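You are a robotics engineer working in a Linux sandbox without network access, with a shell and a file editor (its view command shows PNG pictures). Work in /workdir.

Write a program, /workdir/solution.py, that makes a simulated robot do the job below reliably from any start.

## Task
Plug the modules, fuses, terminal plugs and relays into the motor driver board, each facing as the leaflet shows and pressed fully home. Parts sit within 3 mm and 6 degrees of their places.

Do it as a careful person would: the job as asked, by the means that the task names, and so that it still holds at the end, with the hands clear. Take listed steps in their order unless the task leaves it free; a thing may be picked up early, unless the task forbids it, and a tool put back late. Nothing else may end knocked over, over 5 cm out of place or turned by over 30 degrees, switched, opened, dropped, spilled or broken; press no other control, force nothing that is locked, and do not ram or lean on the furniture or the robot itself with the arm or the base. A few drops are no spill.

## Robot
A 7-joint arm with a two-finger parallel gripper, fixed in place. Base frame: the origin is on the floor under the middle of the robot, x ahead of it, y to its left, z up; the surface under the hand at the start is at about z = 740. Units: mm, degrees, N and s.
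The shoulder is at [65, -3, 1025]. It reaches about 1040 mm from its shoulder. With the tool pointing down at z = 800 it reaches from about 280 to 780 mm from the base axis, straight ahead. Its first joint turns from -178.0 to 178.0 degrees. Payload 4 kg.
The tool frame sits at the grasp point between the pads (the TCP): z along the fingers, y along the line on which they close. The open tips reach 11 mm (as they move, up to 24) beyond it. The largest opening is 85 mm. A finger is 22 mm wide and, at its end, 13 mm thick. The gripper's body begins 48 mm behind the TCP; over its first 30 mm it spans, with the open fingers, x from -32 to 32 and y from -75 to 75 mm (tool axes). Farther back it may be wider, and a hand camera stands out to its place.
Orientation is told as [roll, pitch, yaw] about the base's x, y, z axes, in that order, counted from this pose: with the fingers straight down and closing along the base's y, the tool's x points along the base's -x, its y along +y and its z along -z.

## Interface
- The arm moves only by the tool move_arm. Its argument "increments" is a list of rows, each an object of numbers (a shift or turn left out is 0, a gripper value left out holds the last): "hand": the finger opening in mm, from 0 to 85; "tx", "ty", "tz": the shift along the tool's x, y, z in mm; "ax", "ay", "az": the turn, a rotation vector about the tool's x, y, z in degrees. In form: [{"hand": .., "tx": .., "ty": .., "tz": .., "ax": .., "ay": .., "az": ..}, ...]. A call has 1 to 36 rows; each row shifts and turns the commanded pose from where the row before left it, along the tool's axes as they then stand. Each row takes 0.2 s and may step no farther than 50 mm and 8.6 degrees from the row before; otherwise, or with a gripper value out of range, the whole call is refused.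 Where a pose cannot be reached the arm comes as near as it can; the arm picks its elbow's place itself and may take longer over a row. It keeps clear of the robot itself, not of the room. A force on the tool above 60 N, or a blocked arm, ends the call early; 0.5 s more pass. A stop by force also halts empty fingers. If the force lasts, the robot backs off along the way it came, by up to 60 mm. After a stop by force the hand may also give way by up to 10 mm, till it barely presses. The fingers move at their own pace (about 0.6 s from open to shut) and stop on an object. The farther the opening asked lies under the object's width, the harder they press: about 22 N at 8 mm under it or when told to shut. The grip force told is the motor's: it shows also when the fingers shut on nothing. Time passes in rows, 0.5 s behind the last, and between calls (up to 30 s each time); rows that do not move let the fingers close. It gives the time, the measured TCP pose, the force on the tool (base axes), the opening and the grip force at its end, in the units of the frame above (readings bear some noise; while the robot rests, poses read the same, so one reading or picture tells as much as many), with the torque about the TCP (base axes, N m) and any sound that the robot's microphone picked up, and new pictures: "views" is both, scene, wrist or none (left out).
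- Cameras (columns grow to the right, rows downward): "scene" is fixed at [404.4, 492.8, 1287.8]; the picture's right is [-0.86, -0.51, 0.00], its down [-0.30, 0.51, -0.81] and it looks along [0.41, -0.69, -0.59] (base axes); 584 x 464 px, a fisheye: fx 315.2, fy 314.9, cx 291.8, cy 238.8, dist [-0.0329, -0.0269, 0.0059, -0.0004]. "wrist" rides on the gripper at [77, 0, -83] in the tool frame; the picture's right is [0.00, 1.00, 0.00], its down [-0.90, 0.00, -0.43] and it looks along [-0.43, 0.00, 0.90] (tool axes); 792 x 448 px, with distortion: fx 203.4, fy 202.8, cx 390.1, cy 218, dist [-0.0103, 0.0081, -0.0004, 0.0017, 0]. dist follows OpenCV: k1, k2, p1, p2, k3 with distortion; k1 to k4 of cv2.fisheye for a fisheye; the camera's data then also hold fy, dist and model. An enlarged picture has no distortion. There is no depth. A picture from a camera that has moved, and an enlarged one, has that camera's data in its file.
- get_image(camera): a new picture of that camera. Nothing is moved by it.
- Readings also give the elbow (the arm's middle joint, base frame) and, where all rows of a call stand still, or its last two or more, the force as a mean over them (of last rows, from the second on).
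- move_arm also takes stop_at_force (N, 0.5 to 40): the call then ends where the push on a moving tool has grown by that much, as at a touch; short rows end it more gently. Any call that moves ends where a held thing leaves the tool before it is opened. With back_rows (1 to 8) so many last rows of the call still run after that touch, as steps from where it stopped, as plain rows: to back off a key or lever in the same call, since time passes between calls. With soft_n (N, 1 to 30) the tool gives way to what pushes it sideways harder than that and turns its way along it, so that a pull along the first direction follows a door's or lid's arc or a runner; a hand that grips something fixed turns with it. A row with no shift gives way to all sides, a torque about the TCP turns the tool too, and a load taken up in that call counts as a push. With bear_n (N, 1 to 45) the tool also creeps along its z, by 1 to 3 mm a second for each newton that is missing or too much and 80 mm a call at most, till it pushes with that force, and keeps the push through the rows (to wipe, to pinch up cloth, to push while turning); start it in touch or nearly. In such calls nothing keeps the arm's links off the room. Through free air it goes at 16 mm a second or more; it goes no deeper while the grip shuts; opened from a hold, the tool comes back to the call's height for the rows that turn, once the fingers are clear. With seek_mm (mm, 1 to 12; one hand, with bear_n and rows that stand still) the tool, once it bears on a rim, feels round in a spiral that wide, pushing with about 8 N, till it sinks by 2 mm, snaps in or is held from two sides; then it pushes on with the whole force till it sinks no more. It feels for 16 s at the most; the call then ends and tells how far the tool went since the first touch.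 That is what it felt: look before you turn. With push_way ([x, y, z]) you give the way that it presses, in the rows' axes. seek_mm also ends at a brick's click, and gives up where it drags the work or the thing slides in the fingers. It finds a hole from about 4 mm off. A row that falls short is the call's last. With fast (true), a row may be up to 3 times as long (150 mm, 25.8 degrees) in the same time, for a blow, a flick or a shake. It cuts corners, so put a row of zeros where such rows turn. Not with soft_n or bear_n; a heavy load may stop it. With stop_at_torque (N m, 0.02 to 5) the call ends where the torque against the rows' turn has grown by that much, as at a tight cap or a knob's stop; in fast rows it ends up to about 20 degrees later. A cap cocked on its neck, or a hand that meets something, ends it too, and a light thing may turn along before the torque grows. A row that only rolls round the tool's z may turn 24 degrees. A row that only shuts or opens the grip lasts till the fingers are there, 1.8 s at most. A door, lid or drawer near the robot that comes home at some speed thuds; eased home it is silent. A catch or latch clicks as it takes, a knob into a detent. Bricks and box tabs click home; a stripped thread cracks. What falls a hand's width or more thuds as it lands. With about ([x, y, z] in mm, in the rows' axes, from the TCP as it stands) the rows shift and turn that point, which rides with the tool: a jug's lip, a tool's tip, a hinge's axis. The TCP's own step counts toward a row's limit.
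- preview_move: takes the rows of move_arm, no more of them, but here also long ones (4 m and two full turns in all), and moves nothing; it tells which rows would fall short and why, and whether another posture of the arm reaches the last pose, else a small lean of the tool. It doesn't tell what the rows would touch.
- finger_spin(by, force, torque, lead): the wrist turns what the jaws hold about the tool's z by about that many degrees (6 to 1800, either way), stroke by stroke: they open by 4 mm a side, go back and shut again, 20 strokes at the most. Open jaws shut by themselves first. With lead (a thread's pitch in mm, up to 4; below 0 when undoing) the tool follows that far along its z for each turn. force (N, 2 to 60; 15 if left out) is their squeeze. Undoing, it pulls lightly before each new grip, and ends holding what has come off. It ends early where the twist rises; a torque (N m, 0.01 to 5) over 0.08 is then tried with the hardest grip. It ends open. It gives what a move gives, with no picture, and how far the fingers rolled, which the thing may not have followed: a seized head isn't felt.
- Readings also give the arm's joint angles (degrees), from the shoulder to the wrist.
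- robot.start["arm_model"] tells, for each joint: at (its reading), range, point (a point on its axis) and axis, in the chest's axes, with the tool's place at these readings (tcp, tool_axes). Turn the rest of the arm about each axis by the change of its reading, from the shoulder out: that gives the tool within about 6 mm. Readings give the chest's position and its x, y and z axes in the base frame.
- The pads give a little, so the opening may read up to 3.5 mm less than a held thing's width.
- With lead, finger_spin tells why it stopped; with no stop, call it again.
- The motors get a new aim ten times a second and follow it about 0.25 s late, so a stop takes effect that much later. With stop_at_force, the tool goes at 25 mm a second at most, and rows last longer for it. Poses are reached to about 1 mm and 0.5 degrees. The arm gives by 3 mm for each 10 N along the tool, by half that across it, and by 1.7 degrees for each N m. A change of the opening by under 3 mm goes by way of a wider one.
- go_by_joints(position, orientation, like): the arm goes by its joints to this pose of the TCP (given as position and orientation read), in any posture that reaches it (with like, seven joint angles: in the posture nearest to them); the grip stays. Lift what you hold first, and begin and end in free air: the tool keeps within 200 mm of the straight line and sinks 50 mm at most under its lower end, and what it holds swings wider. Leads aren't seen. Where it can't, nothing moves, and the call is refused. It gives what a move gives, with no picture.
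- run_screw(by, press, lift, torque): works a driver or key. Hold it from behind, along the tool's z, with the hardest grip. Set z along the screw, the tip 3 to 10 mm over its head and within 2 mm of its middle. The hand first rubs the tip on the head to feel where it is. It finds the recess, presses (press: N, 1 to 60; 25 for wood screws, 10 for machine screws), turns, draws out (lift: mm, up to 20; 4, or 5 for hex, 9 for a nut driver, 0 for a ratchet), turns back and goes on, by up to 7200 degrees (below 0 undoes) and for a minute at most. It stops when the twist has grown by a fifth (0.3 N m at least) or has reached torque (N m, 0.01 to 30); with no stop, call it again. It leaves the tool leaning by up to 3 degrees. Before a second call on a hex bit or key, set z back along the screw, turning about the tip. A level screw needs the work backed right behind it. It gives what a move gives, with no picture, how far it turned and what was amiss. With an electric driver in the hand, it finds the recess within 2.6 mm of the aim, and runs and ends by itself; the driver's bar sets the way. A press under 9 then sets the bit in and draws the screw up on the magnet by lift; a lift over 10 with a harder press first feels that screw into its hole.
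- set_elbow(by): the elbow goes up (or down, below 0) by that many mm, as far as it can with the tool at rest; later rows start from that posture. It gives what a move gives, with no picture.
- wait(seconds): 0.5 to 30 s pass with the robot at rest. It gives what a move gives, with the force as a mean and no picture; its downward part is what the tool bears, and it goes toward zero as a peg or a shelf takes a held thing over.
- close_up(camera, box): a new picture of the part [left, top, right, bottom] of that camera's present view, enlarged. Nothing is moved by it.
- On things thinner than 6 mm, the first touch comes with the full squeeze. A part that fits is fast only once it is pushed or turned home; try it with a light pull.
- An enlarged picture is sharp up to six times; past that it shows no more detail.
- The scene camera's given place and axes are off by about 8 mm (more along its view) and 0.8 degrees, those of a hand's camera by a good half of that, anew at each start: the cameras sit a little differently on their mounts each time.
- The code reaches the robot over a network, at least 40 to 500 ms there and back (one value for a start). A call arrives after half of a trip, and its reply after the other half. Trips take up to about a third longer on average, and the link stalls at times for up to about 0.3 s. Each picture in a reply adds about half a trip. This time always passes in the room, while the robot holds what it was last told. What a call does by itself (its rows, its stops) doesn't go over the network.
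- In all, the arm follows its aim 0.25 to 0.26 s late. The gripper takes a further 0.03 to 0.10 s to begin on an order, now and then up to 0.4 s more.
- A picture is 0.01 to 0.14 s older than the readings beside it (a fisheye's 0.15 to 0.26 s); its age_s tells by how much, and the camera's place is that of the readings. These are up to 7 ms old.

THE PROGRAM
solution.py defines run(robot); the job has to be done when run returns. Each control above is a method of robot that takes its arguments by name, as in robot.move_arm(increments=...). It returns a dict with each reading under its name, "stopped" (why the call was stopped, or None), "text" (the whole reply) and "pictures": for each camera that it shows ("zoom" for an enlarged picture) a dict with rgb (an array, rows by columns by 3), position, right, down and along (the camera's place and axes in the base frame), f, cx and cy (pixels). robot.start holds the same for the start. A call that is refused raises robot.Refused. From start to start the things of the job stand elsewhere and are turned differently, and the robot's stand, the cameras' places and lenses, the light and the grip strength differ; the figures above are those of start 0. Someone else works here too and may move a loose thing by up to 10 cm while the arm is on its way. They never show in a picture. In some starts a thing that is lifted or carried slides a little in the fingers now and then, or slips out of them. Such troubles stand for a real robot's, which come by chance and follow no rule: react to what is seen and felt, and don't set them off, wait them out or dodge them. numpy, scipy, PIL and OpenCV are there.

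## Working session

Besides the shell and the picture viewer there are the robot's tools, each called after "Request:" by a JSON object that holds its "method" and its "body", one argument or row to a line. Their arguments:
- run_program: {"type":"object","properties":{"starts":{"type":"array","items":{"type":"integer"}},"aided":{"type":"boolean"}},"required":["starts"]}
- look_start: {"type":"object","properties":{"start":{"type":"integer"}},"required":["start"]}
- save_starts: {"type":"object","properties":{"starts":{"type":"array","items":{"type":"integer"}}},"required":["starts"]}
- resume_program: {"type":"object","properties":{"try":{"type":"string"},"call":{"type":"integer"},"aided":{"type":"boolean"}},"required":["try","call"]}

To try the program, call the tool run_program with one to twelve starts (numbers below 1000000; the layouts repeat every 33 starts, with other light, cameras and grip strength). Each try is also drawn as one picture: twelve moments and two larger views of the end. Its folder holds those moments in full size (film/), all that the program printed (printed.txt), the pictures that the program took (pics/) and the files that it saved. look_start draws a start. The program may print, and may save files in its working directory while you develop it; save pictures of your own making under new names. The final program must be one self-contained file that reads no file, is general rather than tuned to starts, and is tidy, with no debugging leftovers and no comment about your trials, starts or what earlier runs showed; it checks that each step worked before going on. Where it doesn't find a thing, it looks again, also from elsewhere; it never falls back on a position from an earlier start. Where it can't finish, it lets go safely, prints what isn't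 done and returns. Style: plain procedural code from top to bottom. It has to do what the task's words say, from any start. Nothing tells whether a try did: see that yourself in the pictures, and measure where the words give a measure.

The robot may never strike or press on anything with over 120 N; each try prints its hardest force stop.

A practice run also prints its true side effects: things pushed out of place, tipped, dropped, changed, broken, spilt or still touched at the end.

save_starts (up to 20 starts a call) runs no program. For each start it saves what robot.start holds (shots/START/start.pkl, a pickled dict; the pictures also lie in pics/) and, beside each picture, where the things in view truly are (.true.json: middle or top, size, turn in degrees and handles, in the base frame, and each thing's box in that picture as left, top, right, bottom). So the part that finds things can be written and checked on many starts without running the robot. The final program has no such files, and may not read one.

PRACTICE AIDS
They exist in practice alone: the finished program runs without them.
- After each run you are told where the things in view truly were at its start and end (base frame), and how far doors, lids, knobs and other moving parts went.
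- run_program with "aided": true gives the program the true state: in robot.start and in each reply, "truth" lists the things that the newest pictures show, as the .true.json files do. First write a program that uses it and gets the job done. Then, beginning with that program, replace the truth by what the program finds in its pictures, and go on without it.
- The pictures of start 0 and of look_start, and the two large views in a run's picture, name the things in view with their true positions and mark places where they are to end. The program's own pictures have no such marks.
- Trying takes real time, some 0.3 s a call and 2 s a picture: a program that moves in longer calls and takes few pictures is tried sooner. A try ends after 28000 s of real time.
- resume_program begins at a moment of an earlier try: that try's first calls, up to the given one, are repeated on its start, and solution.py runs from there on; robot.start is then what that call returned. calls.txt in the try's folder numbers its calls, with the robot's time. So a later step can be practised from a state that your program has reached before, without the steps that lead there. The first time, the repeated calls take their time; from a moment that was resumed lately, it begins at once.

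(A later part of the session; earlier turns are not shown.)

```bash
cd /workdir; cat src/50_find.py; cat dev/trace.py; cat dev/summ.sh; cat dev/build.sh
```

```text
# ---------------------------------------------------------------------------------------------
# Finding the board, the leaflet and the parts
# ---------------------------------------------------------------------------------------------

ON_TABLE = np.diag([0.0, 0, 1, 1, 1, 0])  # the twists that keep a thing flat on the table
SIGHT_ANGLE = 12  # between the tool's axis and the line of sight to what is looked at
PART_COLOURS = sorted({COLOUR[kind.colour] for kind in KINDS.values()})


def aimed(heading, slant, point, distance, roll=0):
    """Tool poses in which the camera sees a point from a distance, clear of the fingers.

    The line of sight leans by `slant` towards `heading` (the top of the picture), by `roll` aside.
    """
    axes = turn("z", heading + 180) @ turn("y", slant) @ turn("x", roll) @ TOOL_DOWN
    eyes = point - distance * axes[..., 2]
    axes = axes @ turn("y", SIGHT_ANGLE)
    return make_pose(axes, eyes - axes @ job.mount[:3, 3])


def bearing_of(point):
    x, y, _ = point - job.shoulder
    return np.degrees(np.arctan2(y, x))


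def survey():
    """Pictures of the whole table from high above, from other points of view each time."""
    stations = [(bearing, 430, 0) for bearing in (58, 7, -44)]
    stations += [(bearing, 740, 17) for bearing in (-30, -5, 20, 45)]
    swing, lean = np.sin(2 * job.surveys), 6 * (job.surveys % 3)
    job.surveys += 1
    rise = max(job.table + 350 - job.aim[2, 3], 0) * (job.leaflet is None)
    slide(shifted(job.aim, rise * UP), 30)
    views = []
    for bearing, radius, slant in stations[::1 if bearing_of(job.tool[:3, 3]) > 0 else -1]:
        point = job.shoulder + radius * turn("z", bearing + 9 * swing)[:, 0]
        point[2] = job.table
        pose = aimed(bearing + 30 * swing, slant + lean, point, 450 + 2 * slant)
        try:
            travel(pose, 85)
        except Setback:
            continue
        views.append(look(point, 480))
    return views


def commonest_colour(views):
    """The colour that most of the pictures' pixels have."""
    pixels = np.vstack([view.rgb[::6, ::6].reshape(-1, 3) for view in views])
    logs = np.log(pixels + 8)
    hues = logs[:, [0, 2]] - logs[:, [1]]
    alike = np.ones(len(pixels), bool)
    for radius in (0.15, 0.08, 0.05):
        alike = np.linalg.norm(hues - np.median(hues[alike], axis=0), axis=1) < radius
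    return np.median(pixels[alike], axis=0)


def grid(length, width, spacing):
    """Points that fill a rectangle round the origin."""
    xs, ys = (np.linspace(-size / 2, size / 2, int(size / spacing) + 2) for size in (length, width))
    return np.array([(x, y, 0) for x in xs for y in ys])


def rim(length, width, spacing):
    return edge_points(np.array([box(0, 0, length, width, 0, 0)]), spacing)[0]


def fit_standing(marks, views, height):
    """The pose of a large thing that faces the robot more or less.

    A mark is some of its points, a colour (None for any but the table's), and +1 if the points
    have that colour or -1 if they don't.
    """
    layers = []
    for view in views:
        tone = tones(cv2.resize(view.rgb, None, fx=0.5, fy=0.5, interpolation=cv2.INTER_AREA))
        table = likeness(tone, COLOUR["table"])
        lens = np.diag([view.focal / 2, view.focal / 2, 1])
        lens[:2, 2] = (view.centre + 0.5) / 2 + 0.5
        for points, colour, sign in marks:
            values = 2 - table if colour is None else likeness(tone, COLOUR[colour]) - table - 1
            values = cv2.GaussianBlur(np.clip(values, -1, 1), (0, 0), 1)
            layers.append((lens @ inverse(view.camera)[:3], points, np.pad(sign * values, 1)))

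    def score(poses):
        total = np.zeros(len(poses))
        for projection, points, values in layers:
            matrix = projection @ poses
            image = np.swapaxes(matrix[:, :, :3] @ points.T + matrix[:, :, 3:], 1, 2)
            total += lookup(values, image[..., :2] / np.maximum(image[..., 2:], 1)).sum(1)
        return total

    positions = job.random.uniform([380, -350, height], [950, 450, height], (6000, 3))
    poses = make_pose(turn("z", job.random.uniform(-140, -40, len(positions))), positions)
    stages = [(150, 5, 8, 30), (50, 8, 3, 10), (10, 20, 0.8, 3)]
    return climb(score, poses, np.zeros(3), stages, ON_TABLE)[0][0]


def find_board(views):
    marks = [(np.r_[grid(260, 160, 30), rim(274, 174, 15)], "board", 1),
             (rim(286, 186, 15), "board", -1)]
    for low, high in FIXTURE.boxes[:2]:
        centre, (length, width, _) = np.r_[(low + high)[:2] / 2, high[2]], high - low
        marks += [(centre + rim(length - 10, width - 10, 20), "tray", 1),
                  (centre + rim(length + 10, width + 10, 20), "tray", -1)]
    return fit_standing(marks, views, job.table + BOARD_HEIGHT)


def find_leaflet(views):
    sheet = make_pose(turn("x", 90 - LEAFLET_LEAN)) @ make_pose(position=[0, LEAFLET_LENGTH / 2, 0])
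    inner, outer = (rim(LEAFLET_WIDTH + grow, LEAFLET_LENGTH + grow, 10) for grow in (-8, 14))
    face = grid(LEAFLET_WIDTH - 30, LEAFLET_LENGTH - 30, 45)
    marks = [(place(sheet, inner[inner[:, 1] < 60]), "white", 1), (place(sheet, face), None, 1),
             (place(sheet, outer[outer[:, 1] < 60]), None, -1)]
    return fit_standing(marks, views, job.table)


@lru_cache(maxsize=None)
def printed_outlines():
    """Points on the outlines that are printed round the sockets, and the lines' directions."""
    boxes = [box(x, y, *SOCKETS[KINDS[name].socket][3:], 0, 0) for _, name, x, y in PLACES]
    points, _, along = edge_points(np.array(boxes), 2.5)
    return points, along


def outlines_in_view(view, board):
    points = place(board, printed_outlines()[0])
    sockets = FIXTURE.boxes[-len(PLACES):] + [[-0.6, -0.6, 0], [0.6, 0.6, 0]]
    blockers = [(board, sockets), (view.tool, finger_boxes(view.opening, view.opening))]
    return inside(view, project(view, points), 10) & ~hidden(blockers, view.camera[:3, 3], points)


def apparent_board(view):
    """The board's pose as this one view shows it."""
    red = np.log(view.rgb[..., 0] + 20)
    lines = np.minimum(cv2.morphologyEx(red, cv2.MORPH_TOPHAT, np.ones((7, 7), np.uint8)), 0.6)
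    lines = cv2.GaussianBlur(lines, (0, 0), 1.8) - cv2.GaussianBlur(lines, (0, 0), 6)
    points = printed_outlines()[0][outlines_in_view(view, job.board)][::2]

    def score(poses):
        return lookup(lines, project(view, place_many(poses, points))).sum(1)

    twists = job.random.normal(size=(8000, 6)) * [0, 0, 0.01, 7, 7, 7]
    return climb(score, twisted(job.board, np.zeros(3), twists), np.zeros(3),
                 [(60, 8, 0.5, 2), (10, 20, 0.3, 0.7)])[0][0]


def match_outlines(view, board, reach):
    """The outline points that show in a view, their pixels and the lines' normals there."""
    seen = outlines_in_view(view, board)
    points, along = (values[seen] for values in printed_outlines())
    pixels, normals = image_normals(view, place(board, points), along @ board[:3, :3].T)
    lines = profiles(np.ascontiguousarray(view.rgb[..., 0]), pixels, normals, reach + 3)
    offsets, merit = best_peaks(lines[:, 3:-3], lines[:, 3:-3] - (lines[:, 6:] + lines[:, :-6]) / 2)
    clear = merit > 8
    return points[clear], (pixels + offsets[:, None] * normals)[clear], normals[clear]


def calibrate(views, boards, height=None):
    """Fit the camera's mount and the board's pose to the print; gives the share that agrees.

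    `boards` is where the board seems to be in each view, `height` its height if that is known.
    """
    def board_pose(values):
        return twisted(job.board, np.zeros(3), np.r_[0, 0, values[6:10]])

    def misses(values, matches):
        jitters = values[10:].reshape(-1, 3)
        errors = []
        for view, jitter, (points, pixels, normals) in zip(views, jitters, matches):
            camera = shifted(mounted(view.told, values[:6]), jitter)
            seen = project(view, place(board_pose(values), points), camera)
            errors.append(((seen - pixels) * normals).sum(1))
        return errors

    def residuals(values, matches):
        off_level = 0 if height is None else board_pose(values)[2, 3] - height
        errors = np.concatenate(misses(values, matches))
        return np.r_[errors / (1 + (errors / tolerance) ** 2) ** 0.25, 6 * values[10:], 9 * off_level]

    values = np.r_[job.mount_error, np.zeros(4 + 3 * len(views))]
    for reach, tolerance in ((4, 2.0), (3, 0.6), (3, 0.4)):
        matches = [match_outlines(view, board, reach) for view, board in zip(views, boards)]
        scales = np.r_[[0.01] * 3, [1] * 3, 0.01, np.ones(len(values) - 7)]
        values = least_squares(residuals, values, x_scale=scales, args=(matches,), max_nfev=25).x
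        for view in views:
            view.camera = mounted(view.told, values[:6])
        boards = [shifted(board_pose(values), -jitter) for jitter in values[10:].reshape(-1, 3)]
    shares = [np.mean(abs(errors) < 1) for errors in misses(values, matches)]
    job.mount_error, job.board = values[:6], board_pose(values)
    job.table = job.board[2, 3] - BOARD_HEIGHT
    return np.array(shares)


def view_poses(point, distance):
    """Free poses from which the camera sees a point, their directions of view and their costs."""
    heading, slant, roll = np.array(list(itertools.product(
        range(-135, 136, 15), range(-45, 46, 15), range(-40, 41, 20))), float).T
    poses = aimed(bearing_of(point) + heading, slant, point, distance, roll)
    directions = unit(point - (poses @ job.mount)[:, :3, 3])
    angles, strain = posture(poses)
    lowest = place_many(poses, corners(finger_boxes(85, 85)).reshape(-1, 3))[..., 2].min(1)
    usable = np.isfinite(strain) & (directions[:, 2] < -0.55) & (lowest > job.table + 52)
    usable[usable] = room_around(poses[usable], [85], surroundings(), 20) > 14
    poses, directions, angles, strain = (values[usable] for values in (poses, directions, angles, strain))
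    costs = strain + abs(angles - job.reading["joint angles"]).max(1) / 60
    for body_pose, boxes in surroundings()[1:]:
        for aside in np.r_[np.eye(3), -np.eye(3)[:2]] * 7:
            origin = place(inverse(body_pose), point + aside)
            if not ((origin > boxes[:, 0]) & (origin < boxes[:, 1])).all(1).any():
                costs += 0.7 * (cast(boxes, origin, -directions @ body_pose[:3, :3])[0] < distance)
    return poses, directions, costs


def look_anew(point, span, earlier, distance=190, wish=None):
    """A view of a point from another direction than the earlier ones, if possible along `wish`."""
    poses, directions, costs = (np.concatenate(values) for values in zip(
        view_poses(point, distance), view_poses(point, distance + 70)))
    costs += 1.5 * (np.linalg.norm((poses @ job.mount)[:, :3, 3] - point, axis=1) > distance + 30)
    for view in earlier:
        cosines = directions @ unit(point - view.camera[:3, 3])
        costs += np.maximum(58 - np.degrees(np.arccos(np.clip(cosines, -1, 1))), 0) / 8
    if wish is not None:
        costs -= 4 * directions @ wish
    for choice in np.argsort(costs)[:40:5]:
        try:
            travel(poses[choice], 85)
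        except Setback:
            continue
        return look(point, span)
    raise Setback("it can't be seen from near by")


def board_views(round_):
    """Views of the board from all round."""
    views = []
    for x, heading, slant in ((-50, -110, -28), (-50, -70, 30), (50, -25, 14), (0, 10, -18),
                              (50, 70, 30), (50, 110, -28)):
        point = place(job.board, np.array([x, 0.0, 0]))
        try:
            travel(aimed(heading + 15 * round_, slant - 5 * round_, point, 215))
        except Setback:
            continue
        views.append(look(point, 150))
    return views


def sightings(views, threshold=1.0):
    """Patches in the views that no known thing explains: their place and their colours' areas."""
    found = []
    for view in views:
        paint_backdrop(view)
        scale = pixels_per_mm(view, on_level(view, np.array([[396.0, 224.0]]), job.table)[0])
        maps = evidence(view, PART_COLOURS, 2.5 * scale)
        stack = np.array([maps[colour] for colour in PART_COLOURS])
        mask = cv2.GaussianBlur(stack.max(0), (0, 0), 1.6 * scale) > threshold
        count, labels = cv2.connectedComponents(mask.astype(np.uint8))
        for label in range(1, count):
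            rows, columns = np.nonzero(labels == label)
            centre = np.array([[columns.mean(), rows.mean()]])
            point = on_level(view, centre, job.table + 9)[0]
            cell = pixels_per_mm(view, point) ** -2
            radius = np.linalg.norm((point - job.shoulder)[:2])
            if 25 < len(rows) * cell < 3500 and 150 < radius < 950 and on_table(point):
                values = stack[:, rows, columns]
                areas = ((values > values.max(0) - 1) & (values > threshold)).sum(1) * cell
                found.append((point, areas))
    spots = []
    for point, areas in sorted(found, key=lambda patch: -patch[1].sum()):
        near = [spot for spot in spots if np.linalg.norm(spot.points[0] - point) < 24]
        if near:
            near[0].points.append(point)
            near[0].areas = near[0].areas + areas
        else:
            spots.append(SimpleNamespace(points=[point], areas=areas))
    for spot in spots:
        spot.point = np.mean(spot.points, axis=0)
        pixels = [project(view, spot.point) for view in views]
        chances = sum(inside(view, pixel, 4) and lookup(view.backdrop, pixel) != ANY_COLOUR
                      for view, pixel in zip(views, pixels))
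        spot.areas = dict(zip(PART_COLOURS, spot.areas / len(spot.points)))
        spot.share = len(spot.points) / max(chances, len(spot.points))
    return spots


def on_table(point):
    """Whether a point lies on the stretch of the table round the board."""
    x, y, _ = place(inverse(job.board), point)
    return abs(x) < 590 and -350 < y < 420


def free_spots(near, but=None, taken=()):
    """Points on the table within easy reach, the roomiest and nearest first."""
    points = grid(400, 1000, 20) + [500, job.board[1, 3], job.table]
    radii = np.linalg.norm((points - job.shoulder)[:, :2], axis=1)
    points = points[(radii > 380) & (radii < 620)]
    bodies = surroundings(but)[1:]
    bodies += [(make_pose(position=point), np.array([box(0, 0, 50, 50, 0, 9)])) for point in taken]
    gaps = clearance(make_pose(position=points), np.array([box(0, 0, 1, 1, 0, 40)]), bodies, 90)
    return points[np.argsort(np.linalg.norm(points - near, axis=1) - 12 * gaps)]


def feel_table(taken):
    """The table's height, from a light touch of the shut fingers away from the taken points."""
    for spot in free_spots(job.tool[:3, 3], taken=taken)[:40:15]:
        touch = make_pose(turn("z", bearing_of(spot) + 180) @ TOOL_DOWN, spot + tip_reach(0) * UP)
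        travel(shifted(touch, 60 * UP), 0)
        touched = (feel(shifted(touch, 6 * UP), 3, stride=5)
                   or feel(shifted(touch, -6 * UP), 3, stride=0.7))
        height = job.tool[2, 3] - tip_reach(0)
        slide(shifted(touch, 60 * UP))
        if touched and abs(height - job.table) < 3:
            return height
    return job.table


def set_up():
    """Find the board and the leaflet and calibrate the camera; gives the views of the table."""
    for round_ in range(3):
        job.table, job.mount_error = TABLE_GUESS, np.zeros(6)
        views = survey()
        if len(views) < 3:
            continue
        job.table_colour = commonest_colour(views)
        job.board, job.leaflet = find_board(views), find_leaflet(views)
        close = board_views(round_)
        if len(close) < 4 or calibrate(close, [apparent_board(view) for view in close]).min() < 0.7:
            continue
        for view in views:
            view.camera = mounted(view.told, job.mount_error)
        job.leaflet = find_leaflet(views)
        height = feel_table([spot.point for spot in sightings(views)])
        calibrate(close, [job.board] * len(close), height + BOARD_HEIGHT)
        return views
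    raise Setback("the board wasn't found")


def missing():
    """The names of the parts that aren't accounted for, with their numbers."""
    return NEEDED - Counter(part.name for part in job.loose + job.fitted)


def resemblance(name, spot):
    """How much a patch looks like a kind of part; 0 is the most."""
    kind = KINDS[name]
    own = spot.areas[COLOUR[kind.colour]]
    if kind.colour == "black":
        own = max(own, spot.areas[COLOUR["grey"]])
    foreign = max(spot.areas[COLOUR[colour]] for colour in ("orange", "red", "purple", "green")
                  if colour != kind.colour and (colour, kind.colour) != ("orange", "brown"))
    return np.log(spot.share) - abs(np.log((own + 10) / kind.area)) - foreign / 200


def identify(views, point):
    """The kind and pose of the part that the views show at a point; None if they show none."""
    spots = [spot for view in views[-2:] for spot in sightings([view], 0.5)
             if np.linalg.norm(spot.point - point) < 32]
    colours = {KINDS[name].colour for name in KINDS for spot in spots if resemblance(name, spot) > -2}
    fits = {}
    for name in [name for name in KINDS if KINDS[name].colour in colours]:
        guesses = []
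        if name == "wide plug":  # either end of it looks like the narrow plug
            guesses = fits["narrow plug"].pose @ make_pose(position=[[-5.06, 0, 0], [5.06, 0, 0]])
        fit = fits[name] = search_pose(name, views, point, 7, guesses)
        known = [part_body(part) for part in job.loose + job.fitted]
        fit.overlaps = clearance(fit.pose[None], KINDS[name].grips, known)[0] < -2
        fit.floats = clearance(fit.pose[None], KINDS[name].solid, surroundings())[0] > 4
    return max((fit for fit in fits.values() if fit.match > 0.5 and not fit.overlaps),
               key=lambda fit: fit.merit - 300 * fit.floats, default=None)


def face_hidden(fit):
    """Whether a display lies on its face, so that no view can tell which way round it is."""
    return fit.name == "display module" and fit.pose[2, 2] < -0.7


def inspect(point):
    """Look closely at a point and note the part that lies there; tells whether there is one."""
    views, wish = [], None
    for count in range(1, 5):
        try:
            views.append(look_anew(point, 80, views, wish=wish))
        except Setback:
            return False
        if count == 1:
            continue
        fit = identify(views[-3:], point)
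        if fit is None:
            return False
        sure = fit.agreement > 0.5 and (fit.lead > CLEAR_LEAD or face_hidden(fit)) and not fit.floats
        if sure or (count == 4 and fit.agreement > 0.38):
            job.loose.append(SimpleNamespace(name=fit.name, pose=fit.pose, tried=[],
                                             lead=fit.lead, confirmed=False))
            return True
        if fit.agreement < 0.25 and count == 3:
            return False
        point, wish = middle_of(fit), -fit.pose[:3, 2] if fit.agreement > 0.38 else None
    return False


def follow_up(views, threshold, least):
    """Inspect the patches in the views that look most like the missing parts, the nearest first."""
    spots, tried = sightings(views, threshold), Counter()
    while True:
        chosen = []
        for name, count in missing().items():
            ranked = sorted(spots, key=lambda spot: -resemblance(name, spot))[:count]
            chosen += [(name, spot) for spot in ranked
                       if resemblance(name, spot) > least and tried[name] < 6]
        if not chosen:
            return
        name, spot = min(chosen, key=lambda pair: np.linalg.norm(pair[1].point - job.tool[:3, 3]))
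        known = len(job.loose)
        if inspect(spot.point) and name in missing() and job.loose[-1].name != name:
            if np.linalg.norm(middle_of(job.loose[-1]) - spot.point) > 14:
                inspect(spot.point)
        tried[name] += len(job.loose) == known
        spots = [other for other in spots if other is not spot and all(
            np.linalg.norm(middle_of(part) - other.point) > 16 for part in job.loose[known:])]


def search_for(name, near=None):
    """Look for a missing part: where it was last, then round there, then all over the table.

    If more parts of a kind are noted than there are, one is mistaken; they are all found anew.
    """
    if near is not None:
        point = np.r_[near[:2], near[2] - above_ground(near) + 8]
        views = []
        for span in (200, 300, 420):
            try:
                views.append(look_anew(point, span, views, distance=0.4 * span + 150, wish=-UP))
            except Setback:
                continue
            follow_up(views, 1.0, -1.5)
            if name not in missing():
                return
        if inspect(point) and name not in missing():
            return
    for round_ in range(3):
        counts = Counter(part.name for part in job.loose + job.fitted)
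        job.loose = [part for part in job.loose if counts[part.name] <= NEEDED[part.name]]
        follow_up(survey(), 0.5 if round_ else 1.0, -2.5 - round_)
        if name not in missing():
            return


import pickle, time, traceback, copy
np.set_printoptions(precision=2,suppress=True,linewidth=200)
DEV=SimpleNamespace(n=0,depth=0,last=None,calls=0,pics=0,steps=None,truth=None,t0=time.time(),limit=1800)
def LOG(*a):
    with open('log.txt','a') as f: print('%6.1f'%job.reading['time'],' '*DEV.depth,*a,file=f)
def state():
    return {k:v for k,v in vars(job).items() if k not in('robot','reading','random')}|{'reading':{k:v for k,v in job.reading.items() if k not in('pictures','arm_model','truth')}}
def savev(name,view):
    v=SimpleNamespace(**{k:x for k,x in vars(view).items() if k not in('backdrop','blockers','rgb')}); v.rgb=view.rgb.round().clip(0,255).astype(np.uint8); v.job=state(); v.truth=DEV.truth
    pickle.dump(v,open(name+'.pkl','wb'))
def dump(name): pickle.dump(state(),open(name+'.pkl','wb'))
def desc(p): return '%s %s tilt %.0f yaw %.0f'%(p.name,middle_of(p).round(1),np.degrees(np.arccos(np.clip(p.pose[2,2],-1,1))),np.degrees(np.arctan2(p.pose[1,0],p.pose[0,0])))
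def terr(p):
    if not DEV.truth: return ''
    T=DEV.truth['things'] if isinstance(DEV.truth,dict) else DEV.truth
    T=[t for t in T if all(w in t['name'] for w in p.name.split())]
    if not T: return ' T?'
    m=middle_of(p); t=min(T,key=lambda t:np.linalg.norm(m-t['centre']))
    return ' TRUE d%s tilt %+.0f yaw %+.0f'%((m-t['centre']).round(1),np.degrees(np.arccos(np.clip(p.pose[2,2],-1,1)))-t['tilt'],(np.degrees(np.arctan2(p.pose[1,0],p.pose[0,0]))-t['yaw']+(90 if KINDS[p.name].symmetric else 180))%(180 if KINDS[p.name].symmetric else 360)-(90 if KINDS[p.name].symmetric else 180))
class Spy:
    def __init__(s,r): s.r=r
    def __getattr__(s,k): return getattr(s.r,k)
    def close_up(s,**k):
        if time.time()-DEV.t0>DEV.limit: raise RuntimeError('dev time limit')
        r=s.r.close_up(**k); DEV.truth=r.get('truth'); return r
def wrap(name,before=None,after=None):
    f=globals()[name]
    def g(*a,**k):
        if before: 
            t=before(*a,**k)
            if t is not None: LOG(name,t)
        DEV.depth+=1
        try: r=f(*a,**k)
        except Setback as e:
            DEV.depth-=1
            if not getattr(e,'logged',0): LOG(name,'SETBACK',e,('short %d'%DEV.short) if name=='travel' else ''); e.logged=1
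            raise
        DEV.depth-=1
        if after:
            t=after(r,*a,**k)
            if t is not None: LOG(name,'->',t)
        return r
    globals()[name]=g
def _look(r,*a,**k):
    DEV.n+=1; r.n=DEV.n; savev('v%03d'%DEV.n,r); DEV.last=r
wrap('look',None,_look)
def _note(r,reply):
    st=str(reply.get('stopped') or ''); h=reply.get('heard')
    if (h and h!='snap') or (st and 'as much as was asked' not in st): return 'HEARD %s STOPPED %s F %s open %s'%(h,st[:90],reply['ft_force'],reply['opening'])
wrap('note',None,_note)
def _fe(r,*a,**k): DEV.fe=r
wrap('fit_edges',None,_fe)
def _rf(r,*a): DEV.rf=getattr(DEV,'rf',[])[-3:]+[r]
wrap('rate_fits',None,_rf)
def _fl(r,*a): DEV.fl=r
wrap('facing_lead',None,_fl)
wrap('calibrate',None,lambda r,*a:'%s board %s'%(r,job.board[:3,3]))
wrap('set_up',None,lambda r:dump('job') or 'table %.2f leaflet %s'%(job.table,job.leaflet[:3,3]))
wrap('search_pose',None,lambda r,n,v,*a:'%s v%s agree %.2f match %.2f lead %.0f merit %.0f'%(desc(r),[x.n for x in v],r.agreement,r.match,r.lead,r.merit))
wrap('inspect',None,lambda r,p:'FOUND '+desc(job.loose[-1])+' lead %.0f'%job.loose[-1].lead+terr(job.loose[-1]) if r else 'NOTHING at %s'%p.round())
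wrap('follow_up',None,lambda r,*a:'missing %s'%dict(missing()))
wrap('search_for',lambda *a:a); wrap('survey',lambda *a:a)
wrap('fill',lambda s,n:'=== %s'%s[0],lambda r,s,n:None if r else 'FAILED')
def _plan(b,p,*a):
    DEV.calls+=1; dump('plan%02d'%DEV.calls)
    if b is None: return '#%d NONE '%DEV.calls+desc(p)
    if b.action=='push': return '#%d %s cost %.1f PUSH %s L%d lean %.0f up %s'%(DEV.calls,desc(p),b.cost,b.way,b.length,lean_of(b.tool),b.tool[2,:3])
    return '#%d %s cost %.1f %s w%.0f o%.0f lean %.0f/%.0f tried %d'%(DEV.calls,desc(p),b.cost,'' if b.action=='plug' else 'ASIDE',b.width,b.opening,lean_of(b.tool),lean_of(inverse(p.pose)@b.tool),len(p.tried))
wrap('plan_grip',None,_plan); wrap('plan_push',None,_plan); wrap('pushed',None,lambda r,p,w,l:None if isinstance(l,int) else 'length %.1f expect %s yaw %.0f'%(l,place(r,KINDS[p.name].middle),np.degrees(np.arctan2(r[1,0],r[0,0]))))
wrap('shift_seen',None,lambda r,p:'%s v%d agree %.2f'%(r,DEV.n,DEV.fe[1]))
wrap('edge_to',None,lambda r,g,*a:'err %s Fz %.1f'%((job.tool[:3,3]-g[:3,3]).round(1),job.reading['ft_force'][2]))
def _mg0(p): DEV.g=p.first_grip
def _mg(r,p):
    m=KINDS[p.name].middle; d=difference(DEV.g,p.grip,m); return '%s v%d agree %.2f match %.1f lead %.0f r%s t%s open %.1f %s'%(p.name,DEV.n,r.agreement,r.match,r.lead,np.degrees(d[:3]).round(0),d[3:].round(1),job.reading['opening'],'' if p.first_grip is DEV.g else 'SLID')+terr(p)
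wrap('measure_grip',_mg0,_mg)
_pushes=pushes
def pushes(*a):
    DEV.steps=[]
    for h,f in _pushes(*a):
        DEV.steps.append('%.1f:%.0f'%(h,f)); yield h,f
wrap('push_in',None,lambda r,home,*a:'%s snap %s off %s | %s'%(r,job.snapped,(job.tool-home)[:3,3].round(1),' '.join(DEV.steps)))
def _fs(r,*a): DEV.short=getattr(DEV,'short',0)+r
wrap('falls_short',None,_fs)
def _tr0(*a): DEV.short=0
def _tr(r,*a):
    j=np.array(job.reading['joint angles'])
    if abs(j[4])>80 or abs(j[2])>60 or abs(j[6])>170 or DEV.short: return 'JOINTS %s model %s previews refused %d'%(j.round(),posture(job.tool[None])[0][0].round(),DEV.short)
wrap('unwind',lambda:'UNWIND %s'%job.reading['joint angles'],lambda r:'%s %s'%(job.reading['joint angles'],job.reading['stopped']))
wrap('travel',_tr0,_tr); wrap('pick'); wrap('plug_in',None,lambda r,*a:None if r else 'FALSE'); wrap('put_aside',None,lambda r,p:desc(p))
def _lh0(p,v): DEV.rf=[]; DEV.fl=np.nan
def _lh(r,p,v):
    f=DEV.rf[0][0]; return '%s %s v%s agree %.2f match %.1f lead %.0f d %s ang %.1f'%('ok' if r else 'DOUBT',p.name,[x.n for x in v],f.agreement,f.match,DEV.fl,(f.pose-p.pose)[:3,3].round(1),apart(f.pose,p.pose)[1])
wrap('looks_home',_lh0,_lh)
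def _ph0(p): DEV.steps=[]
wrap('press_home',_ph0,lambda r,p:'%s %s snap %s | %s'%(r,p.name,job.snapped,' '.join(DEV.steps))); wrap('get_free',lambda:''); wrap('make_sure',None,lambda r,p:r); wrap('review',lambda:'')
_run=run
def run(robot):
    t0=time.process_time(); DEV.t0=time.time()
    try: _run(Spy(robot))
    except Exception: LOG(traceback.format_exc()); print('CRASH')
    LOG('END cpu %.0f pics %d todo %s'%(time.process_time()-t0,DEV.n,[s[0] for s in job.todo])); dump('end')
#!/bin/bash
# usage: summ.sh runprefix
for d in /workdir/runs/$1*; do echo "##### $(basename $d) plans $(grep -c 'plan_' $d/log.txt)"; awk '/=== /{sec=$0; sub(/.*=== /,"",sec)} /SETBACK|NOTHING|NONE|FALSE|DOUBT|FAILED|UNWIND|HEARD|press_home|push_in -> False|snap False|plan_push|search_for|survey \([1-9]|END|Traceback|Error|shift_seen -> None|make_sure -> False|missing \{.+\}/{l=$0; gsub(/  +/," ",l); k=l; sub(/^ *[0-9.]+/,"",k); if(k==prev){n++} else {if(n)print "   (x" n+1 ")"; n=0; print "[" sec "]" substr(l,1,170)}; prev=k}' $d/log.txt; done
#!/bin/bash
# usage: build.sh [extra files]  -> solution.py
cd /workdir; cat src/*.py "$@" > solution.py; python3 -m py_compile solution.py && echo built $(wc -l < solution.py)
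```

```bash
cd /workdir; cat src/10_models.py; cat dev/x_far.py; cat dev/lib.py
```

```text
"""Plug the modules, fuses, terminal plugs and relays into the motor driver board.

The hand camera surveys the table and is calibrated on the board's print. Each part is then
located by fitting a box model to close views, gripped (and set down and gripped anew if it
lies awkwardly), measured in the fingers, felt into its socket, pressed home and inspected.
Units are mm, degrees and N. A pose is a 4 x 4 matrix in the robot's base frame.
"""
import itertools
from collections import Counter
from functools import lru_cache
from types import SimpleNamespace

import cv2
import numpy as np
from scipy.optimize import least_squares
from scipy.spatial import ConvexHull
from scipy.spatial.transform import Rotation

job = SimpleNamespace()  # the robot, its last readings and what is known of the table

# ---------------------------------------------------------------------------------------------
# What the things look like
# ---------------------------------------------------------------------------------------------

# Colours relative to the table top, in log units: mean (brightness, red - green, blue - green),
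# spread of these three, and how the last two follow the brightness.
COLOURS = {
    "table": (-0.08, 0.00, 0.00, 0.22, 0.020, 0.025, -0.04, 0.04),
    "tray": (-0.78, -0.09, 0.19, 0.22, 0.025, 0.030, -0.02, 0.04),
    "socket": (-1.00, -0.08, 0.17, 0.33, 0.040, 0.040, 0.00, 0.05),
    "board": (-0.85, -0.69, -0.13, 0.28, 0.170, 0.060, 0.64, 0.26),
    "plate": (-0.15, -0.09, 0.16, 0.32, 0.035, 0.030, 0.01, 0.08),
    "black": (-1.28, -0.04, 0.11, 0.33, 0.045, 0.075, -0.04, 0.10),
    "white": (0.27, -0.06, 0.12, 0.23, 0.025, 0.030, -0.04, 0.07),
    "orange": (-0.60, 0.43, -0.68, 0.35, 0.075, 0.230, -0.10, 0.28),
    "brown": (-0.44, 0.28, -0.40, 0.32, 0.065, 0.140, -0.10, 0.24),
    "red": (-0.61, 0.98, 0.07, 0.33, 0.250, 0.060, -0.44, 0.15),
    "grey": (-0.22, -0.08, 0.18, 0.32, 0.025, 0.030, -0.04, 0.07),
    "purple": (-1.00, 0.50, 1.00, 0.45, 0.170, 0.250, -0.14, -0.16),
    "green": (-0.64, -0.70, -0.34, 0.36, 0.140, 0.070, -0.05, 0.14),
    "gold": (-0.95, 0.14, -0.37, 0.45, 0.090, 0.250, -0.07, 0.04),
    "steel": (-0.10, -0.06, 0.12, 0.45, 0.055, 0.055, -0.04, 0.08),
}
COLOUR = {name: index for index, name in enumerate(COLOURS)}
ANY_COLOUR = len(COLOURS)


def box(x, y, length, width, low, high):
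    """The lowest and the highest corner of a box that is centred on (x, y)."""
    return [[x - length / 2, y - width / 2, low], [x + length / 2, y + width / 2, high]]


def corners(boxes):
    picks = np.array(list(itertools.product((0, 1), repeat=3)))
    return boxes[..., picks, np.arange(3)]


def model(pieces):
    """A model from (box, colour, edge radius) pieces; a radius of None marks unreliable edges."""
    boxes = np.array([piece[0] for piece in pieces], float)
    return SimpleNamespace(
        boxes=boxes,
        colours=np.array([COLOUR[piece[1]] for piece in pieces]),
        radii=np.array([np.nan if piece[2] is None else piece[2] for piece in pieces]),
        middle=(boxes[:, 0].min(0) + boxes[:, 1].max(0)) / 2)


def part_kind(sign, socket, grips, others, pieces, symmetric=False, press=None):
    """A kind of part. Its origin is where it meets the socket's top, its axes are the board's.

    Its sign is a colour and about how much of it shows from afar. The fingers may close on the
    `grips` boxes; with the `others` they make up its solid shape. `press` is the opening with
    which the fingertips press it home and the height at which they meet it.
    """
    kind = model(pieces)
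    (kind.colour, kind.area), kind.socket, kind.symmetric = sign, socket, symmetric
    kind.grips = np.array(grips, float)
    kind.solid = np.array(grips + others, float)
    kind.hull = corners(kind.solid).reshape(-1, 3)
    kind.pin_length = -kind.solid[:, 0, 2].min()
    kind.press = press or (0, kind.solid[:, 1, 2].max())
    return kind


def headers(count, spacing, height):
    """The solid pin rows and the visible pieces of a module's two pin headers."""
    rows = [box(0, y, count * 2.54 - 1.9, 0.64, -6, 0) for y in (-spacing, spacing)]
    pieces = [(box(0, y, count * 2.54, 2.5, 0, height), "black", 0) for y in (-spacing, spacing)]
    pieces += [(box((i - (count - 1) / 2) * 2.54, y, 0.64, 0.64, -6, 0), "gold", None)
               for y in (-spacing, spacing) for i in range(count)]
    return rows, pieces


def processor():
    rows, pieces = headers(15, 7.62, 2.4)
    pieces += [(box(0, 0, 45, 18, 2.4, 3.8), "white", 0),
               (box(19, 0, 8.9, 7.7, 3.8, 7.75), "grey", 0.4),
               (box(-17.5, 0, 5.6, 7.2, 3.8, 6.4), "black", 0.3),
               (box(-8, 0, 3.3, 5.7, 3.8, 5.9), "red", 0.3),
               (box(3, 0, 7.5, 2.5, 3.8, 4.8), "black", None),
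               (box(3, 0, 2.5, 7.5, 3.8, 4.8), "black", None),
               (box(3, 0, 5, 5, 3.8, 4.8), "black", None)]
    return part_kind(("white", 730), "processor", [box(0, 0, 45, 18, 0, 4)],
                     rows + [box(19, 0, 7, 7.7, 4, 7.8), box(-13, 0, 14, 7, 4, 6.3)], pieces,
                     press=(10, 3.8))


DIGITS = np.array([(x, 0, 11.55) for x in (-18.6, -6.87, 4.87, 16.6)])
DOT = np.array([5.55, -6.7, 0])  # from the middle of a digit; only the dots show the facing


def display():
    rows, pieces = headers(6, 7.62, 3)
    body = box(0, 0, 49.9, 18.9, 3, 11.5)
    pieces.append((body, "black", 0))
    for x in DIGITS[:, 0]:
        pieces += [(box(x, y, 5, 1.3, 11.5, 11.55), "white", 0) for y in (-6.6, 0, 6.6)]
        pieces += [(box(x + dx, y, 1.3, 5, 11.5, 11.55), "white", 0)
                   for dx in (-3.3, 3.3) for y in (-3.3, 3.3)]
        pieces.append((box(x + DOT[0], DOT[1], 1.6, 1.6, 11.5, 11.55), "white", None))
    return part_kind(("black", 600), "display", [body], rows + [box(0, 0, 15.2, 17.7, 0, 3)], pieces)


def driver():
    rows, pieces = headers(8, 6.35, 2.4)
    heat_sink = box(2.5, 0, 11.5, 9.5, 4, 16.3)
    pieces += [(box(0, 0, 20.3, 15.35, 2.4, 4), "purple", 0), (heat_sink, "purple", 0),
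               (box(-7, 0, 3.3, 3.3, 4, 5.4), "white", None)]
    return part_kind(("purple", 330), "driver", [heat_sink, box(0, 0, 20.3, 15.35, 0, 4)], rows,
                     pieces)


def fuse(colour):
    pieces = [(box(0, 0, 18.35, 3.85, 0, 10.2), colour, 0.4),
              (box(0, 0, 18.95, 5.1, 10.2, 12.3), colour, 0.4)]
    pieces += [(box(x, 0, 5.1, 0.8, -6.4, 0), "steel", 0) for x in (-4.65, 4.65)]
    return part_kind((colour, 265), "fuse", [box(0, 0, 18.7, 4, 0, 12.3)],
                     [box(0, 0, 18.7, 5.1, 10.2, 12.3), box(0, 0, 14.4, 0.8, -6.5, 0)],
                     pieces, symmetric=True)


def plug(ways, socket):
    body = box(0, -2.05, ways * 5.06, 13.9, 0, 11.95)
    shank = box(0, 0, ways * 5.08 - 0.85, 6.55, -8, 0)
    pieces = [(body, "green", 0.7), (shank, "green", 0.2)]
    for x in (np.arange(ways) - (ways - 1) / 2) * 5.08:
        pieces += [(box(x, -9, 3.2, 0.2, 3, 8), "black", 0),
                   (box(x, -0.8, 2.5, 2.5, 11.95, 12.2), "steel", None)]
    return part_kind(("green", 113 * ways), socket, [body], [shank], pieces)


def relay():
    pieces = [(box(0, 0, 21.35, 27.75, 3.55, 34.9), "orange", 0.9),
              (box(0, 0, 21.25, 27.7, 0, 3.55), "black", 0),
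              (box(0, 9, 18.1, 6.8, 34.9, 34.92), "white", 0)]
    pieces += [(box(x, y, 3.9, 0.8, -7, 0), "steel", 0)
               for x, y in ((-5.6, -8), (0, -8), (5.6, -8), (-2.8, 8), (2.8, 8))]
    return part_kind(("orange", 800), "relay", [box(0, 0, 21.5, 27.8, 0, 35)],
                     [box(0, -8, 15, 0.8, -7, 0), box(0, 8, 9.5, 0.8, -7, 0)], pieces)


KINDS = {
    "processor module": processor(), "display module": display(), "stepper driver": driver(),
    "grey fuse": fuse("grey"), "brown fuse": fuse("brown"), "red fuse": fuse("red"),
    "narrow plug": plug(2, "narrow"), "wide plug": plug(4, "wide"), "relay": relay(),
}

# The board's frame: origin in the middle of its top face, x along its print, y towards the relays.
# The places are in the order of the leaflet's steps.
PLACES = [
    ("PROCESSOR", "processor module", 55, -4), ("DISPLAY", "display module", 55, 56),
    ("DRIVER 1", "stepper driver", -105, -4), ("DRIVER 2", "stepper driver", -55, -4),
    ("DRIVER 3", "stepper driver", -5, -4),
    ("FUSE 2 A", "grey fuse", 115, 56), ("FUSE 5 A", "brown fuse", 115, -4),
    ("FUSE 10 A", "red fuse", 115, -58),
    ("MOTOR 1", "wide plug", -105, -58), ("MOTOR 2", "wide plug", -55, -58),
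    ("MOTOR 3", "wide plug", -5, -58), ("12 V IN", "narrow plug", 55, -58),
    ("RELAY 1", "relay", -105, 56), ("RELAY 2", "relay", -55, 56), ("RELAY 3", "relay", -5, 56),
]
NEEDED = Counter(name for _, name, _, _ in PLACES)
# Length, width and height of each socket, then length and width of the outline printed round it.
SOCKETS = {
    "processor": (42.55, 20.5, 8.5, 46.14, 24.14), "display": (20, 20.5, 8.5, 23.7, 24.13),
    "driver": (24.5, 18, 8.5, 28.16, 21.8), "fuse": (22, 8, 11, 25.56, 11.73),
    "wide": (24.5, 11.5, 11, 28.12, 15.3), "narrow": (14.5, 11.5, 11, 18.1, 15.3),
    "relay": (24, 30, 12, 27.67, 33.9),
}
# The empty holders on the two trays beside the board.
HOLDERS = [
    ("relay", -315, 55), ("driver", -270, 55), ("processor", -210, 55), ("driver", -315, 0),
    ("fuse", -270, 0), ("relay", -225, 0), ("fuse", -315, -55), ("wide", -270, -55),
    ("narrow", -225, -55), ("display", 235, 55), ("relay", 310, 55), ("driver", 220, 0),
    ("wide", 310, 0), ("wide", 220, -55), ("fuse", 285, -55),
]
BOARD_HEIGHT = 13.6
TABLE_GUESS = 740.0
TALLEST_PART = 45  # over the table; the hand travels above this, in case a part has been moved


def fixture():
    """The board on its base plate with the trays beside it, lowest pieces first."""
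    low, deck = -BOARD_HEIGHT, 4 - BOARD_HEIGHT
    pieces = [(box(-270, 0, 190, 170, low, deck), "tray", None),
              (box(265, 0, 160, 170, low, deck), "tray", None),
              (box(0, 0, 310, 192, low, deck), "plate", None),
              (box(0, 0, 280, 180, -1.6, 0), "board", None)]
    pieces += [(box(x, y, 7, 7, deck, deck + 0.5), "steel", None)
               for x in (-358.5, -181, 191, 338.5) for y in (-79, 79)]
    pieces += [(box(x, y, *SOCKETS[socket][:2], deck, deck + 10.2), "socket", None)
               for socket, x, y in HOLDERS]
    pieces += [(box(x, 22, 7, 7, 0, 6.5), "steel", None) for x in (-130, -80, -30)]
    for _, name, x, y in PLACES:
        length, width, height = SOCKETS[KINDS[name].socket][:3]
        colour = "green" if KINDS[name].colour == "green" else "socket"
        pieces.append((box(x, y, length, width, 0, height), colour, None))
    return model(pieces)


FIXTURE = fixture()

# The leaflet's frame: origin in the middle of its foot edge, y to its back.
LEAFLET_WIDTH, LEAFLET_LENGTH, LEAFLET_LEAN, LEAFLET_DEPTH = 420, 297, 27, 193

# The hand, in tool axes; the fingers come on top of these boxes.
FINGER_WIDTH, FINGER_THICKNESS, FINGER_LENGTH = 22, 13, 38
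TAPER = 5  # how much thinner a finger is at its very tip
HAND = np.array([
    box(0, 0, 26, 152, -96, -31), box(0, 0, 64, 88, -96, -48), box(0, 0, 80, 80, -340, -78),
    box(-41, 0, 28, 38, -120, -82), box(63, 0, 50, 34, -120, -80), box(93, 0, 10, 34, -112, -90),
    box(60, 0, 44, 90, -160, -130)], float)

CAMERA_PLACE = np.array([77.0, 0, -83])

# The arm: upper arm, forearm and wrist-to-TCP lengths, and the joint angles that it may take.
UPPER_ARM, FOREARM, WRIST = 420.8, 314.4, 309.5
JOINT_LIMITS = np.array([170, 120, 170, 141, 78, 113, 166])

def run(robot):
    DEV.t0=time.time(); begin(robot); job.robot=Spy(robot)
    try:
        views=set_up()
        far=[s for s in sightings(views) if np.linalg.norm((s.point-job.shoulder)[:2])>690 and max(resemblance(n,s) for n in KINDS)>-1.2]
        for s in far: inspect(s.point)
        for p in sorted(job.loose,key=lambda p:-np.linalg.norm((middle_of(p)-job.shoulder)[:2]))[:4]:
            for k in range(3):
                if p is None or np.linalg.norm((middle_of(p)-job.shoulder)[:2])<735: break
                q=plan_push(p)
                if q is None: break
                m=middle_of(p); known=without(job.loose,p); name=p.name
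                try: push(q)
                except Setback: get_free(); look_again(p)
                p=next((o for o in without(job.loose,*known) if o.name==name),None)
                if p: LOG('RESULT',name,'from',m.round(),'way',q.way[:2],'L',q.length,'up',q.tool[2,:3],'along %.1f aside %.1f'%((middle_of(p)-m)@q.way,(middle_of(p)-m)@np.cross(UP,q.way)),desc(p))
    except Exception: LOG(traceback.format_exc())
_la=look_again
def look_again(part):
    global search_for
    sf=search_for
    def near_only(name,near=None):
        views=[]; point=np.r_[near[:2],job.table+8]
        for span in (200,300):
            try: views.append(look_anew(point,span,views,distance=.4*span+150,wish=-UP))
            except Setback: continue
            for s in sorted(sightings(views),key=lambda s:np.linalg.norm(s.point-point))[:2]:
                if resemblance(name,s)>-1.5 and inspect(s.point) and job.loose[-1].name==name: return
    job.loose=without(job.loose,part); known=list(job.loose); point=middle_of(part)
    if not (inspect(point) and job.loose[-1].name==part.name): near_only(part.name,point)
    for o in without(job.loose,*known):
        if o.name==part.name: o.tried=part.tried
import glob,sys,json,pickle,time
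sys.path.insert(0,'/workdir/dev')
for _f in sorted(glob.glob('/workdir/src/*.py')):
    exec(compile(open(_f).read(),_f,'exec'),globals())
from mont import mont
np.set_printoptions(precision=2,suppress=True,linewidth=200)
def truth(s): return json.load(open(f'/workdir/shots/{s}/pics/000_scene.true.json'))['things']
def overlay(view,name,pose,up=2,size=None,col=(255,255,0),im=None):
    kind=KINDS[name]; pts,_,_=edge_points(kind.boxes,0.25)
    o=place(inverse(pose),view.camera[:3,3]); d=pts-o
    ok=np.concatenate([(1-np.minimum(cast(kind.boxes,o,q)[0],1))*np.linalg.norm(q,axis=1)<.15 for q in np.array_split(d,len(d)//2000+1)])
    if im is None: im=cv2.resize((255*(np.clip(view.rgb[:,:,::-1],0,255)/255.)**.7).astype(np.uint8),None,fx=up,fy=up,interpolation=cv2.INTER_CUBIC)
    q=((project(view,place(pose,pts[ok]))+.5)*up-.5).round().astype(int); k=(q>=0).all(1)&(q<im.shape[1::-1]).all(1); im[q[k,1],q[k,0]]=col
    if size:
        m=(q.min(0)+q.max(0))//2; im=cv2.getRectSubPix(im,size,(float(m[0]),float(m[1])))
    return im
def loadv(f,cal=True):
    v=pickle.load(open(f,'rb')); v.rgb=v.rgb.astype(np.float32); v.backdrop=None
    if cal: v.camera=mounted(v.told,job.mount_error)
    return v
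def loadjob(d):
    for k,v in pickle.load(open(d+'/job.pkl','rb')).items(): setattr(job,k,v)
    job.random=np.random.default_rng(0); job.shoulder=np.array([60.,0,1025]); job.loose=[]; job.fitted=[]; job.held=None; job.toppled=Counter(); job.reading={'opening':85,'joint angles':[0,30,0,90,0,60,0]}
def kname(n): return next(k for k in KINDS if all(w in n for w in k.split()))
def bgr(v): return np.clip(v.rgb[:,:,::-1],0,255).astype(np.uint8).copy()
def loadstate(run,n):
    """view n of a traced run, with the job as it was then"""
    v=pickle.load(open(f'/workdir/runs/{run}/v{n:03d}.pkl','rb')); v.rgb=v.rgb.astype(np.float32); v.backdrop=None
    for k,x in v.job.items(): setattr(job,k,x)
    job.random=np.random.default_rng(0); return v
```

```bash
cd /workdir; grep -v search_pose runs/026_start16/log.txt | cut -c1-220 | tail -40; ls runs/026_start16 runs/026_start16/film
```

```text
   0.0   survey ()
  40.2   travel -> JOINTS [-74.  72. -66.  83.  23.  61.  88.] model [-43.  52.   0.  85. -41.  69. 137.] previews refused 0
  43.2   calibrate -> [0.99 1.   1.   1.   1.   1.  ] board [565.18 -25.02 753.53]
  61.5   calibrate -> [0.99 1.   1.   1.   1.   1.  ] board [565.16 -25.01 753.8 ]
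  61.5  set_up -> table 740.20 leaflet [750.83 -42.95 739.93]
  71.8  inspect -> FOUND relay [727.9 203.5 761.2] tilt 0 yaw 48 lead 566 TRUE d[-0.1  0.5  0.2] tilt +0 yaw -0
  84.9  inspect -> FOUND grey fuse [825.5 220.7 742.4] tilt 87 yaw 123 lead 178 TRUE d[-0.5 -0.3  0.4] tilt -0 yaw -0
  84.9  plan_push -> #1 grey fuse [825.5 220.7 742.4] tilt 87 yaw 123 cost 6.4 PUSH [0.5  0.87 0.  ] L42 lean 35 up [-0.11  0.57 -0.82]
 116.3  edge_to -> err [ 0.1 -0.7 -0.4] Fz -0.3
 119.7  pushed -> length 42.7 expect [846.9  257.62 742.36] yaw 150
 130.5  inspect -> NOTHING at [847. 258. 742.]
 154.7  inspect -> FOUND grey fuse [826.4 221.3 742.3] tilt 87 yaw -55 lead 171 TRUE d[0.4 0.3 0.3] tilt -0 yaw -0
 154.7  RESULT grey fuse from [826. 221. 742.] way [0.5  0.87] L 42 up [-0.11  0.57 -0.82] along 0.9 aside -0.5 grey fuse [826.4 221.3 742.3] tilt 87 yaw -55
 154.7  plan_push -> #2 grey fuse [826.4 221.3 742.3] tilt 87 yaw -55 cost 6.1 PUSH [0.5  0.87 0.  ] L35 lean 30 up [-0.08  0.5  -0.86]
 187.8  edge_to -> err [ 0.1 -0.2  0.2] Fz 0.0
 190.8  pushed -> length 35.0 expect [843.95 251.58 742.36] yaw -30
 212.7  inspect -> FOUND grey fuse [828.3 223.  742.3] tilt 87 yaw 126 lead 169 TRUE d[0.3 0.  0.3] tilt -0 yaw -0
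 212.7  RESULT grey fuse from [826. 221. 742.] way [0.5  0.87] L 35 up [-0.08  0.5  -0.86] along 2.5 aside -0.8 grey fuse [828.3 223.  742.3] tilt 87 yaw 126
 212.7  plan_push -> #3 grey fuse [828.3 223.  742.3] tilt 87 yaw 126 cost 8.3 PUSH [0.5  0.87 0.  ] L56 lean 32 up [-0.   -0.52 -0.85]
 240.8  edge_to -> err [-0.2  0.4  0.3] Fz -0.4
 245.2  pushed -> length 54.7 expect [855.69 270.34 742.36] yaw 150
 255.0  inspect -> NOTHING at [856. 270. 742.]
 265.5  inspect -> FOUND grey fuse [833.  226.8 742.3] tilt 87 yaw 125 lead 285 TRUE d[-0.  -0.2  0.3] tilt -0 yaw -1
 265.5  RESULT grey fuse from [828. 223. 742.] way [0.5  0.87] L 56 up [-0.   -0.52 -0.85] along 5.6 aside -2.1 grey fuse [833.  226.8 742.3] tilt 87 yaw 125
runs/026_start16:
calls.txt
film
film.png
job.pkl
log.txt
pics
plan01.pkl
plan02.pkl
plan03.pkl
printed.txt
solution.py
v001.pkl
v002.pkl
v003.pkl
v004.pkl
v005.pkl
v006.pkl
v007.pkl
v008.pkl
v009.pkl
v010.pkl
v011.pkl
v012.pkl
v013.pkl
v014.pkl
v015.pkl
v016.pkl
v017.pkl
v018.pkl
v019.pkl
v020.pkl
v021.pkl
v022.pkl
v023.pkl
v024.pkl
v025.pkl
v026.pkl
v027.pkl
v028.pkl
v029.pkl
v030.pkl
v031.pkl

runs/026_start16/film:
00_0s.png
01_18s.png
02_29s.png
03_49s.png
04_60s.png
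05_85s.png
06_110s.png
07_131s.png
08_149s.png
09_194s.png
10_230s.png
11_266s.png
```

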